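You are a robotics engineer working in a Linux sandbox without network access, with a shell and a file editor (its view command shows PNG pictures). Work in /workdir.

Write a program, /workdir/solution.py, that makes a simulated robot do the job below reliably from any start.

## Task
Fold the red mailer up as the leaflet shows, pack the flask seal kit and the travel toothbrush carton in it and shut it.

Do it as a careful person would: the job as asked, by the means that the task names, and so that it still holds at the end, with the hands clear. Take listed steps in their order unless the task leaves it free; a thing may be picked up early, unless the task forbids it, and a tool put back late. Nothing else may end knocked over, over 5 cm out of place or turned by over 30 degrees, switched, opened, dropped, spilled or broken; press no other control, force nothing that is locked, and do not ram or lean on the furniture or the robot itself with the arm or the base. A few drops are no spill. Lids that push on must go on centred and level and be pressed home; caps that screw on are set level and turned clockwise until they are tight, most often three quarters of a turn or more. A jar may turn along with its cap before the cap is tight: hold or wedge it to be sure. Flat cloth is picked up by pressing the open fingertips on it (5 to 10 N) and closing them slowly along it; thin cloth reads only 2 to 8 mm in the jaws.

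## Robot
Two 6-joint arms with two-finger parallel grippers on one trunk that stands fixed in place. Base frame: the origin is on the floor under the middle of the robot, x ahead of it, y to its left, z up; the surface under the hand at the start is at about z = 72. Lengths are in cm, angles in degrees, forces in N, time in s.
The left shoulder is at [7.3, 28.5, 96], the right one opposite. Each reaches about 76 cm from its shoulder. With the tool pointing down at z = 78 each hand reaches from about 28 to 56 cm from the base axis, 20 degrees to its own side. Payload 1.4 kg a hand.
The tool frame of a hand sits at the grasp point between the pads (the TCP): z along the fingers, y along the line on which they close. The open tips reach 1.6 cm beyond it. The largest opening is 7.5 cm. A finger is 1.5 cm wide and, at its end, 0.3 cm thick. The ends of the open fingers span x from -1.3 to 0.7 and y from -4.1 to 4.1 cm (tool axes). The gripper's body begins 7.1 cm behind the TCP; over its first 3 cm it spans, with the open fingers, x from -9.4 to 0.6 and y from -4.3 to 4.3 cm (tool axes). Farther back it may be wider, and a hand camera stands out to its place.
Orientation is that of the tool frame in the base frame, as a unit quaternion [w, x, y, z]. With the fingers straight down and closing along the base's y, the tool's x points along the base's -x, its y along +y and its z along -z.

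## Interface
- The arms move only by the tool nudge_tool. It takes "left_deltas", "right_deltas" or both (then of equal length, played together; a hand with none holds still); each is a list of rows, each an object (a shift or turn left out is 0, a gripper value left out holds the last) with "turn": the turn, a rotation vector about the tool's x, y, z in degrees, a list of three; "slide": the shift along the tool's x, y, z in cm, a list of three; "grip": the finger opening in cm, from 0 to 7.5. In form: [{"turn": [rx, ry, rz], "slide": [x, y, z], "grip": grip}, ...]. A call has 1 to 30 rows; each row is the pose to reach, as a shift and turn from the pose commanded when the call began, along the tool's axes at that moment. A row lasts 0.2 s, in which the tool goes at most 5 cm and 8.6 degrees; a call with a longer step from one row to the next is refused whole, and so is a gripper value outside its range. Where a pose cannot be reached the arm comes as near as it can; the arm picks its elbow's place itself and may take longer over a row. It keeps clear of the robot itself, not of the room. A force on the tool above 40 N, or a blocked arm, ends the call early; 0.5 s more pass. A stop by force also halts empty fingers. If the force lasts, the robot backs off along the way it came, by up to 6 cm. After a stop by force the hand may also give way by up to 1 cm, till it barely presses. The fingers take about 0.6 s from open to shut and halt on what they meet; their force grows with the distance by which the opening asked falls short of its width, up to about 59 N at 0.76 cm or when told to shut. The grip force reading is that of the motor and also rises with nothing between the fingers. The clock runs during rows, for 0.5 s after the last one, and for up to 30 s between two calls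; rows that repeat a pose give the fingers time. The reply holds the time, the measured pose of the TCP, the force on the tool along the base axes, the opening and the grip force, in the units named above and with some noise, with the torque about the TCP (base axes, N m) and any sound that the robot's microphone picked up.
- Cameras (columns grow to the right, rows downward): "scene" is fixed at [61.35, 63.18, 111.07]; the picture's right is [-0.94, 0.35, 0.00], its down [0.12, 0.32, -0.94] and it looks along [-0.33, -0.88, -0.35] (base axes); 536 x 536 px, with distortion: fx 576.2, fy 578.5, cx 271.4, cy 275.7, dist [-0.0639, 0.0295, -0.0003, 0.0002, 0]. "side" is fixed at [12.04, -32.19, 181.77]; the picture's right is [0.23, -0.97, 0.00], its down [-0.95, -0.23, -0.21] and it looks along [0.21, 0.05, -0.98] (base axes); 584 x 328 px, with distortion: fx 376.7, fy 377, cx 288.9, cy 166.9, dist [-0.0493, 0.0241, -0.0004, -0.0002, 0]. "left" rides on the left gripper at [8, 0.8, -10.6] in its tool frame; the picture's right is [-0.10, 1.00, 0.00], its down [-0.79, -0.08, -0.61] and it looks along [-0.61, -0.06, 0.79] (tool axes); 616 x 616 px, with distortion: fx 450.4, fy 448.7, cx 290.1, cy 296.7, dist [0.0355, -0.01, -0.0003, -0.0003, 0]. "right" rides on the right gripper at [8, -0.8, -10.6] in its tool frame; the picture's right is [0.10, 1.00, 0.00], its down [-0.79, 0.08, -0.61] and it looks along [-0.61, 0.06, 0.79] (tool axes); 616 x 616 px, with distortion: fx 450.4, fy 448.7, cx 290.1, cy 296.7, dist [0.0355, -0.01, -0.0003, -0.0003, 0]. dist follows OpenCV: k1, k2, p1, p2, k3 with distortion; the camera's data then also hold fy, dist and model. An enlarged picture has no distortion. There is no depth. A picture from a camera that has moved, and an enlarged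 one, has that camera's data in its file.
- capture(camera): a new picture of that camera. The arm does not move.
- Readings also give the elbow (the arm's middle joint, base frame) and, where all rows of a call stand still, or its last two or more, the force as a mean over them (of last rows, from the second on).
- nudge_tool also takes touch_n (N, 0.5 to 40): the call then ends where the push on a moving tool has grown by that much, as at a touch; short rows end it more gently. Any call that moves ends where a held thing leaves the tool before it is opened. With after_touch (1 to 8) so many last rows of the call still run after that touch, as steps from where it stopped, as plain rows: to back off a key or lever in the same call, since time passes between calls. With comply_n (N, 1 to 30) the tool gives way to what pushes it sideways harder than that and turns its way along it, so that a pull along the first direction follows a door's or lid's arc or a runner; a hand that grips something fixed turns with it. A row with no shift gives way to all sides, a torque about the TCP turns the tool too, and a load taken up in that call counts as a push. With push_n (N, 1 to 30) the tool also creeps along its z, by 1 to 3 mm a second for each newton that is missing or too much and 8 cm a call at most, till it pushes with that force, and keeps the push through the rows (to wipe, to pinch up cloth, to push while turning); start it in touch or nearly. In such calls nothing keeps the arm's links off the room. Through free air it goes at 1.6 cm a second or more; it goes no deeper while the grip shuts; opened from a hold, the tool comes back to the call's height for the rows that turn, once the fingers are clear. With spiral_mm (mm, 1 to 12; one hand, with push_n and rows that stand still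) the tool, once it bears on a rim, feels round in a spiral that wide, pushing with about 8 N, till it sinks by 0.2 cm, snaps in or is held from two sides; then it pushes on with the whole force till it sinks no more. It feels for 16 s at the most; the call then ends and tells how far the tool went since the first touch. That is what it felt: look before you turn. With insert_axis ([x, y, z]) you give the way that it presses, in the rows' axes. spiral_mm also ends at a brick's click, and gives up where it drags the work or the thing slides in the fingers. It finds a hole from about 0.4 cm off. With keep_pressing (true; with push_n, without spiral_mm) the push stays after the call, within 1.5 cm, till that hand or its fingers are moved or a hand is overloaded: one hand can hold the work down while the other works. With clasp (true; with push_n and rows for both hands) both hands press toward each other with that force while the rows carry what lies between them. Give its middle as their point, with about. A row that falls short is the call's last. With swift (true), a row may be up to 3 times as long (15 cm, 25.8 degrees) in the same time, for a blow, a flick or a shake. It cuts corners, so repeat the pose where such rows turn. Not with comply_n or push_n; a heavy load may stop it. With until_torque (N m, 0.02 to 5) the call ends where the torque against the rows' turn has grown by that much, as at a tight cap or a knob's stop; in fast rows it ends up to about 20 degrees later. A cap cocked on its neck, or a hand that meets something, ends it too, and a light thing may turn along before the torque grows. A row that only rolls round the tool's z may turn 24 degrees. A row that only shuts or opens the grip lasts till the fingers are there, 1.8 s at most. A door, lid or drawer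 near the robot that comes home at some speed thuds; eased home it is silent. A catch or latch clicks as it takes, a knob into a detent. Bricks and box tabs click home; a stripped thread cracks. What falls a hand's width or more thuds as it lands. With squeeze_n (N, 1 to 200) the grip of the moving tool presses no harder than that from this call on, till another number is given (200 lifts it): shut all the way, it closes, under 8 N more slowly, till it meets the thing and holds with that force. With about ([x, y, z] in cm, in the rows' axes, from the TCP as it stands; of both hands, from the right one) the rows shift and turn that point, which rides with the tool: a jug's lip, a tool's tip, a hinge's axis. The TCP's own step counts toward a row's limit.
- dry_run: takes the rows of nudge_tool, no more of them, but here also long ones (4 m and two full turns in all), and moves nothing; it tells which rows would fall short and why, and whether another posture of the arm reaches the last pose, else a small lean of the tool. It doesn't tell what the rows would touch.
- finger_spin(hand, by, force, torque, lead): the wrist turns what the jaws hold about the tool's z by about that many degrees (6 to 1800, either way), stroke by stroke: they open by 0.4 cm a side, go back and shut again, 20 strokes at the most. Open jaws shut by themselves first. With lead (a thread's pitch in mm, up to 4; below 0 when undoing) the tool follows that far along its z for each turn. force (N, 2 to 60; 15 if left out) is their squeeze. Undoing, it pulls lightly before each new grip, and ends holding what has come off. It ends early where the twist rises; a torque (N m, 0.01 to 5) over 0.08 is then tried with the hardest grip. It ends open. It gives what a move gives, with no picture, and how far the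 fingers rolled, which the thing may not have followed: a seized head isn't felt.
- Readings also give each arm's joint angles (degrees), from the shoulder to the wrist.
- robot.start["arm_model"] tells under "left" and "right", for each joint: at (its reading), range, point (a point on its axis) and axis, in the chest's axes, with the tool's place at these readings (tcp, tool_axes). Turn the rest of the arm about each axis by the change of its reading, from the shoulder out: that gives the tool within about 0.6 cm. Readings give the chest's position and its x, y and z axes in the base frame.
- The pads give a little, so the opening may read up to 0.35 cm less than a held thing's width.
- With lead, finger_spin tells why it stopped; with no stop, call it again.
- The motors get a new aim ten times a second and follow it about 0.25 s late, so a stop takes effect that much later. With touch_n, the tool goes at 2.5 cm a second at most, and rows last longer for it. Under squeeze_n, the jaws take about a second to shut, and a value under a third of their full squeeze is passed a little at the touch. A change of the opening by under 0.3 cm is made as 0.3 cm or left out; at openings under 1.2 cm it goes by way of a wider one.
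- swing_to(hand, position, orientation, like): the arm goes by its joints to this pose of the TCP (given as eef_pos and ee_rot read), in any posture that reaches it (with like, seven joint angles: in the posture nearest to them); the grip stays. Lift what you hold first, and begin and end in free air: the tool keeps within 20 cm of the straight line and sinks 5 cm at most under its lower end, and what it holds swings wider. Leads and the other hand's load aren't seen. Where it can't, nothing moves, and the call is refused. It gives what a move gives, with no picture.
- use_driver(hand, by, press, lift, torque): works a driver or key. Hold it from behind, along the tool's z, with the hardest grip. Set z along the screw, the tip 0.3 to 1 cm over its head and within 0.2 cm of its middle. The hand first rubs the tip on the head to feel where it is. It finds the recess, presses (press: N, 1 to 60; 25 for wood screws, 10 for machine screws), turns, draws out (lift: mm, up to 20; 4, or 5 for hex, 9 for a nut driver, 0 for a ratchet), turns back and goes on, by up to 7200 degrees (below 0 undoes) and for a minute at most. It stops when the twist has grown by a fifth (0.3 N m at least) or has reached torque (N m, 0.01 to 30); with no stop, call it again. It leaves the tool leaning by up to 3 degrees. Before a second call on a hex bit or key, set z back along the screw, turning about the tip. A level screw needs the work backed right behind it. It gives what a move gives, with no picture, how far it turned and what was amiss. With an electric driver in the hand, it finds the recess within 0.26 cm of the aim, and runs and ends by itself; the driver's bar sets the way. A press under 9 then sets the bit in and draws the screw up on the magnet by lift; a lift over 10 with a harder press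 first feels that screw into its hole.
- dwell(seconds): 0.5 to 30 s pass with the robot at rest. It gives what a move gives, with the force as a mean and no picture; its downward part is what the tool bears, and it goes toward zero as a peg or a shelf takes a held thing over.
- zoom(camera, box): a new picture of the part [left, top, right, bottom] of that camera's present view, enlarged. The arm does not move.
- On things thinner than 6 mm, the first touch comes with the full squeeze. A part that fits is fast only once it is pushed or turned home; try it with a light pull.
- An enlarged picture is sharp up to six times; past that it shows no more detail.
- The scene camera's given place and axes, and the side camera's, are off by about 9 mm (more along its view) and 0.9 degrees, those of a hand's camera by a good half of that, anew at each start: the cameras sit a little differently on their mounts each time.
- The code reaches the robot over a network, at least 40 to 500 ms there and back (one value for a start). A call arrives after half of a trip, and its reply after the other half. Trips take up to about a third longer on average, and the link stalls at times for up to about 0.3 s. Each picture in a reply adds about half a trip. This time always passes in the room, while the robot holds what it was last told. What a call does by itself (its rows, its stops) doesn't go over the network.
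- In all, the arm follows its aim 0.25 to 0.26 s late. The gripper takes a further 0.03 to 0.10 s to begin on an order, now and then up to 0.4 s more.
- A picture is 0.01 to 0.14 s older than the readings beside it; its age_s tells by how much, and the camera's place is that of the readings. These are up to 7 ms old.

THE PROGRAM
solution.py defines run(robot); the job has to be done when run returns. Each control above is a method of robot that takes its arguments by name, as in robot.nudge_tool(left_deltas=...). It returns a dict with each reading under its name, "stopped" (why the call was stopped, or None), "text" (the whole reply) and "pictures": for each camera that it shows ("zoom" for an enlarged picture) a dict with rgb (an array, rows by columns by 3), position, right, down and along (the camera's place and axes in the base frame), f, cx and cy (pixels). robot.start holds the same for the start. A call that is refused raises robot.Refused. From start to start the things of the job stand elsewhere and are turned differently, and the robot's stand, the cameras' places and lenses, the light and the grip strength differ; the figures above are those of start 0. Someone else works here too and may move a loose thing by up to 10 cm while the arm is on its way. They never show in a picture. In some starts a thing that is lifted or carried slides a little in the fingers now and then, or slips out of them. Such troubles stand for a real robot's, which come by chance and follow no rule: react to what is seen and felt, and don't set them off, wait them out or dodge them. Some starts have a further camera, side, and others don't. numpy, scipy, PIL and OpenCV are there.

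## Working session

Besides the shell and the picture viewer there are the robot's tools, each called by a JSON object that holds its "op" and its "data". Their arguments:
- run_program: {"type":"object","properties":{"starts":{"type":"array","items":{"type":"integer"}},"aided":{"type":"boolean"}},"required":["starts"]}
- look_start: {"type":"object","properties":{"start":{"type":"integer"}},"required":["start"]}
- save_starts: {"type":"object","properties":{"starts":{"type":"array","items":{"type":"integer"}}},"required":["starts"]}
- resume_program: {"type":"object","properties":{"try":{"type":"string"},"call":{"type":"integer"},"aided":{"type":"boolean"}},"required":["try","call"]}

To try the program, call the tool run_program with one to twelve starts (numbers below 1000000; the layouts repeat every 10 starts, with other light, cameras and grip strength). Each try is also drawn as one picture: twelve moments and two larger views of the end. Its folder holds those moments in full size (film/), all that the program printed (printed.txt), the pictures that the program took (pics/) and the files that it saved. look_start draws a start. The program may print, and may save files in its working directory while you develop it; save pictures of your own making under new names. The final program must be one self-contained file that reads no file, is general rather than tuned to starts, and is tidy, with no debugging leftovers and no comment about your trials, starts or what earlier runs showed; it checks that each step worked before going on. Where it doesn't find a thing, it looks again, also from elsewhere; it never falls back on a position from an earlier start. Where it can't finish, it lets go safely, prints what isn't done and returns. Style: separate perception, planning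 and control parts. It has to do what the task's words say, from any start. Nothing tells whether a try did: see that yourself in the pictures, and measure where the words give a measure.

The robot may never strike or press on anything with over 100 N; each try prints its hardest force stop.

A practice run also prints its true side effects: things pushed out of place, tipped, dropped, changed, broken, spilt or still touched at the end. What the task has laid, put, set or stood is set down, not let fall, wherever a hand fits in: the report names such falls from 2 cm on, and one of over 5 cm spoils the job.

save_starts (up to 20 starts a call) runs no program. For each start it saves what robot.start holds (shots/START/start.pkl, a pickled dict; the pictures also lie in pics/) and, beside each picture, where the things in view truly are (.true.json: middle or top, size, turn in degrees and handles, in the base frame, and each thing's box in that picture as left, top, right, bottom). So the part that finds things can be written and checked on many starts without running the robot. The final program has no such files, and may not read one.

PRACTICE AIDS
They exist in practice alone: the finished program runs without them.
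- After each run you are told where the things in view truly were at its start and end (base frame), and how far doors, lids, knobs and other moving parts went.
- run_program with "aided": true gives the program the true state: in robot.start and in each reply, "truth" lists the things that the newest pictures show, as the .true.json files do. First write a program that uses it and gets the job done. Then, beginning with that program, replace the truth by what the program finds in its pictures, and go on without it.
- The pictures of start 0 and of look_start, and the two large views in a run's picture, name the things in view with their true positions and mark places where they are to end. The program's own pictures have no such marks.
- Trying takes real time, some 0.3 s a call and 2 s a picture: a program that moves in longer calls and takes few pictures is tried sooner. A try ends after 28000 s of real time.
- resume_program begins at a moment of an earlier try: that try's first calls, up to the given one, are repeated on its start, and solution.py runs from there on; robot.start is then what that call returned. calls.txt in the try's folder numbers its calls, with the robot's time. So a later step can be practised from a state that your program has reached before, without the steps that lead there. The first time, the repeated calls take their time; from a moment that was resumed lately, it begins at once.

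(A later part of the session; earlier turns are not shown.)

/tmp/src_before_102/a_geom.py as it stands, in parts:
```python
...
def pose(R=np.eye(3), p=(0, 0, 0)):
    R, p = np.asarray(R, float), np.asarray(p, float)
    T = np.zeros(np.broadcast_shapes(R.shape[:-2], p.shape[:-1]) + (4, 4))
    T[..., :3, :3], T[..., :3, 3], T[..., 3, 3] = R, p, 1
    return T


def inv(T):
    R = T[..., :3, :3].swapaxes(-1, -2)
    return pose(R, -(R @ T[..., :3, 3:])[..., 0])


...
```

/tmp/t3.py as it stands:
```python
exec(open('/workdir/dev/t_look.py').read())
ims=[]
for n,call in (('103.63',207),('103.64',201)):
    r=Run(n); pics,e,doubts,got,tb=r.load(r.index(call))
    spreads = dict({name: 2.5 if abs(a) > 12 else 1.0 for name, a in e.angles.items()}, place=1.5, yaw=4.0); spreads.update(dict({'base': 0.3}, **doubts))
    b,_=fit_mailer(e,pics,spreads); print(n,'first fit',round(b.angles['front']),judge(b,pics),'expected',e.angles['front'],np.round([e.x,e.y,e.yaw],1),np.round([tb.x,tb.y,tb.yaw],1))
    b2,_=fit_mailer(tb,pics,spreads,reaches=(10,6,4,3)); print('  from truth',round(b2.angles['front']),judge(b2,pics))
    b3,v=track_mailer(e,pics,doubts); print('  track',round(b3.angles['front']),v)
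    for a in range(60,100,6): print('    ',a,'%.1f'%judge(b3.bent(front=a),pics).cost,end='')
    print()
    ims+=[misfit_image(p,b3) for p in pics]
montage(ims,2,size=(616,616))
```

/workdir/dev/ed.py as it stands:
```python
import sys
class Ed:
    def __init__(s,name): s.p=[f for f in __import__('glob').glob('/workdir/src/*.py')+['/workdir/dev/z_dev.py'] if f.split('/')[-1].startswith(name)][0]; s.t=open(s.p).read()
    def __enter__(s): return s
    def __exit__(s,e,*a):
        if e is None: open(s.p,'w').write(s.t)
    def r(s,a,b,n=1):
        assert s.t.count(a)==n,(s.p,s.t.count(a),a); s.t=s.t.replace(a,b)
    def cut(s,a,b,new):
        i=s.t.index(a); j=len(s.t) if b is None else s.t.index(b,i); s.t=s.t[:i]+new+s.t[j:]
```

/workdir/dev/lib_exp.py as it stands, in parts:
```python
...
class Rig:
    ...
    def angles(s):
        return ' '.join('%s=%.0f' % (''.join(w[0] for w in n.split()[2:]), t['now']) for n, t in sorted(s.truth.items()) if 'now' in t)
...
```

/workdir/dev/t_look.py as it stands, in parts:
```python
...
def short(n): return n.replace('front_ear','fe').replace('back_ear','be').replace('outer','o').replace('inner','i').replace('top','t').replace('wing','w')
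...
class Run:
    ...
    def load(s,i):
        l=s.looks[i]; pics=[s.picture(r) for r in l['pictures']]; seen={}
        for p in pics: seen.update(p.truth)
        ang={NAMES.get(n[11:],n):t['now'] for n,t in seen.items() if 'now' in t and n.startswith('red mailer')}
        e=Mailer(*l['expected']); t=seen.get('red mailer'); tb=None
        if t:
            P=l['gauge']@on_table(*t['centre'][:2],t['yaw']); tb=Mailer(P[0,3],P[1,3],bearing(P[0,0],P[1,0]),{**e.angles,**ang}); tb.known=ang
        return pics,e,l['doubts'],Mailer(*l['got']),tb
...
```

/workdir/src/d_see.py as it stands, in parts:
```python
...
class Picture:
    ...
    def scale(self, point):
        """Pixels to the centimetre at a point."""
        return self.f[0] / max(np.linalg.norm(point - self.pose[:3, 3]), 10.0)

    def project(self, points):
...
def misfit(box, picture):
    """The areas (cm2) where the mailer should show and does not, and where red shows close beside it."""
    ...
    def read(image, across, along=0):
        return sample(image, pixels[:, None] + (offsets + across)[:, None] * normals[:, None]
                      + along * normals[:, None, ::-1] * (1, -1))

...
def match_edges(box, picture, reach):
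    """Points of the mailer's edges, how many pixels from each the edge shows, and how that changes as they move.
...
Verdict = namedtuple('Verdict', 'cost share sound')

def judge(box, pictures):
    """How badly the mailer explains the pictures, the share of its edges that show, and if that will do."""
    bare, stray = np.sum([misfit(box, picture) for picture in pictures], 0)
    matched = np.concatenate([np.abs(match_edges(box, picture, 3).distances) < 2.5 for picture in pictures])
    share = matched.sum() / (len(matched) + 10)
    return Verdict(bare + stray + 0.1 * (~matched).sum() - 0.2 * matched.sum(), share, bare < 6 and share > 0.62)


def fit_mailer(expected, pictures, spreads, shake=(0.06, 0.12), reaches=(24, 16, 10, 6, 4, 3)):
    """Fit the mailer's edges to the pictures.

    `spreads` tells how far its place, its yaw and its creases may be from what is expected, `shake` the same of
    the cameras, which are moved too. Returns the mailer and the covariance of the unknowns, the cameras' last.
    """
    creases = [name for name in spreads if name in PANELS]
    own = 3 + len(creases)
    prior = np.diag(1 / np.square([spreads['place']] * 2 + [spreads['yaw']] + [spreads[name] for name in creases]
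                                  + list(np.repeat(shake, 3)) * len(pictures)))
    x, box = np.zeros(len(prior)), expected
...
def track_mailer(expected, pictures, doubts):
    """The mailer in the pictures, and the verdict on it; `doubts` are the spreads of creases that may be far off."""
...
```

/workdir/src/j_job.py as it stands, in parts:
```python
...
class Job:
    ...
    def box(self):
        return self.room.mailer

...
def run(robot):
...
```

View /tmp/a.png

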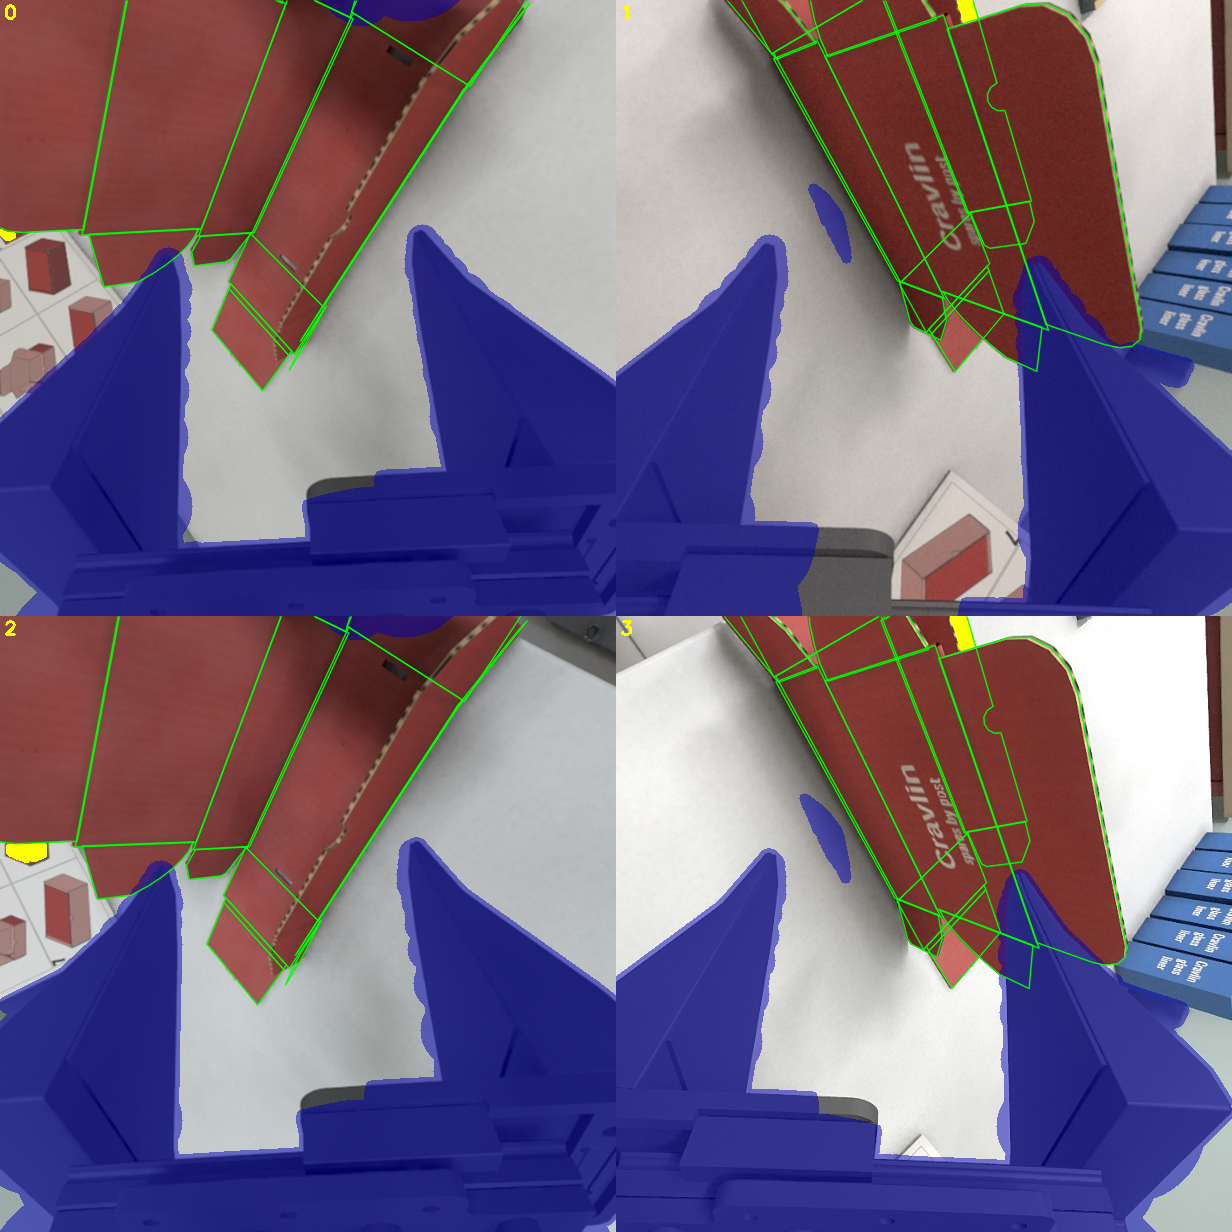

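```bash
cd /workdir; cat > /tmp/e.py <<'E'
exec(open('dev/ed.py').read())
with Ed('d_') as e:
    e.cut("def judge(box, pictures):","def fit_mailer(",'''def judge(box, pictures):
    """How badly the mailer explains the pictures, the share of its edges that show, and if that will do.

    Edges that fall on one line of a picture share the credit for it.
    """
    bare, stray = np.sum([misfit(box, picture) for picture in pictures], 0)
    shown = missing = credit = 0
    for picture in pictures:
        edges = match_edges(box, picture, 3)
        matched = np.abs(edges.distances) < 2.5
        pixels = picture.project(edges.points[matched])
        crowd = (np.linalg.norm(pixels[:, None] - pixels, axis=-1) < 0.22 * picture.scale(box.pose[:3, 3])).sum(1)
        shown, missing, credit = shown + matched.sum(), missing + (~matched).sum(), credit + (1 / crowd).sum()
    share = shown / (shown + missing + 10)
    return Verdict(bare + stray + 0.1 * missing - 0.2 * credit, share, bare < 6 and share > 0.62)


''')
E
python3 /tmp/e.py; python3 /tmp/t3.py; cat > dev/t_regress.py <<'E'
# python3 dev/t_regress.py run.start ... : replays the looks, prints where old or new fit is off
import os,sys; os.environ['OMP_NUM_THREADS']=os.environ['OPENBLAS_NUM_THREADS']='1'
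exec(open('/workdir/dev/t_look.py').read()); cv2.setNumThreads(1)
def off(b,tb): 
    D=inv(tb.pose)@b.pose
    return (['place'] if np.hypot(*D[:2,3])>0.8 else [])+['%s=%.0f/%.0f'%(short(k),b.angles[k],a) for k,a in tb.known.items() if k in b.angles and abs(b.angles[k]-a)>(7 if k[:3] not in('top','inn') else 22)]
N=[0,0,0]
for n in sys.argv[1:]:
    r=Run(n)
    for i,l in enumerate(r.looks):
        if not any(v>7 for v in l['doubts'].values()): continue
        pics,e,doubts,got,tb=r.load(i)
        if tb is None: continue
        b,v=track_mailer(e,pics,doubts); o,w=off(got,tb),off(b,tb); N[0]+=1; N[1]+=bool(o); N[2]+=bool(w)
        if [x.split('=')[0] for x in o]!=[x.split('=')[0] for x in w]: print(n,pics[-1].n,list(doubts),'old',o,'new',w,'' if v.sound else 'BAD',flush=True)
print('looks, old off, new off',N)
E
(python3 dev/t_regress.py 103.6{0..9} 98.4{0..4} > /tmp/o1 2>&1 & python3 dev/t_regress.py 102.5{0..9} 98.4{5..9} > /tmp/o2 2>&1; wait); cat /tmp/o1 /tmp/o2
```

```text
103.63 first fit 86 Verdict(cost=np.float64(-73.97733478570021), share=np.float64(0.9183222958057395), sound=np.True_) expected 86 [  43.1    8.9 -179.7] [ 43.5   8.7 179.4]
  from truth 86 Verdict(cost=np.float64(-73.67734068186998), share=np.float64(0.9161147902869757), sound=np.True_)
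  track 86 Verdict(cost=np.float64(-73.97733478570021), share=np.float64(0.9183222958057395), sound=np.True_)
     60 -19.4     66 -54.3     72 -50.2     78 -52.0     84 -59.5     90 -55.2     96 -52.3
103.64 first fit 87 Verdict(cost=np.float64(-72.1944598362262), share=np.float64(0.9277899343544858), sound=np.True_) expected 86 [  45.1    8.4 -179.6] [ 45.4   8.2 178.1]
  from truth 87 Verdict(cost=np.float64(-72.12761429134399), share=np.float64(0.9281045751633987), sound=np.True_)
  track 87 Verdict(cost=np.float64(-72.1944598362262), share=np.float64(0.9277899343544858), sound=np.True_)
     60 -14.9     66 -49.1     72 -45.4     78 -48.3     84 -53.7     90 -53.0     96 -48.5
Still running in the background as job /tmp/bash_jobs.1000/a05072222274 (pid 7772).
```

```bash
cd /workdir; cat /tmp/o1 /tmp/o2
```

```text
103.63 207 ['front', 'front_earL', 'front_earR'] old ['front=68/86'] new [] 
103.64 201 ['front', 'front_earL', 'front_earR'] old ['front=67/87'] new [] 
looks, old off, new off [279, 2, 0]
looks, old off, new off [271, 1, 1]
```

```bash
cd /workdir; cat src/[a-j]_*.py > solution.py; python3 - <<'E'
import ast,re,collections
s=open('/workdir/solution.py').read(); t=ast.parse(s)
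names=collections.Counter(re.findall(r'[A-Za-z_]\w*',s))
defs=[n.name for n in ast.walk(t) if isinstance(n,(ast.FunctionDef,ast.ClassDef))]+[x.id for n in ast.walk(t) if isinstance(n,ast.Name) and isinstance(n.ctx,ast.Store) for x in [n]]+[n.attr for n in ast.walk(t) if isinstance(n,ast.Attribute) and isinstance(n.ctx,ast.Store)]+[a.asname or a.name for n in ast.walk(t) if isinstance(n,(ast.Import,ast.ImportFrom)) for a in n.names]
print([d for d in set(defs) if names[d]<2])
for f in ast.walk(t):
    if isinstance(f,ast.FunctionDef):
        loads={n.id for n in ast.walk(f) if isinstance(n,ast.Name) and isinstance(n.ctx,ast.Load)}
        un={n.id for n in ast.walk(f) if isinstance(n,ast.Name) and isinstance(n.ctx,ast.Store)}|{a.arg for a in f.args.args}
        un=un-loads-{'_','self'}
        if un: print(f.name,un)
print(max(map(len,s.split('\n'))),s.count('\n'), re.findall(r'open\(|print\(|truth|start \d|trial',s))
E
(python3 dev/mock3.py 70 71 & python3 dev/mock3.py 74 75; wait); cp solution.py /workdir/dev/final_104.py
```

```text
['run']
120 2353 ['print(', 'print(']
  q _bend_flap [ 34.  42. 145. -89.  86. -84.] [-1. -0.  0.  0. -0.  1.]
74 30s; 70 31s; 71 28s; 
margin _bend_flap/go:3.7
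table _carry:-0.7 _lift_side:0.4
zone _fold_ear/go:-1.3 _fold_ear:-1.3
arms _press_home:1.2 _press_home/go:1.7 _bend_flap:1.8
75 30s; 
margin _bend_flap:-0.8
table _carry:-0.7 _lift_side:0.4
zone _fold_ear:-0.5 _fold_ear/go:-0.5
arms _press_home:1.8
```

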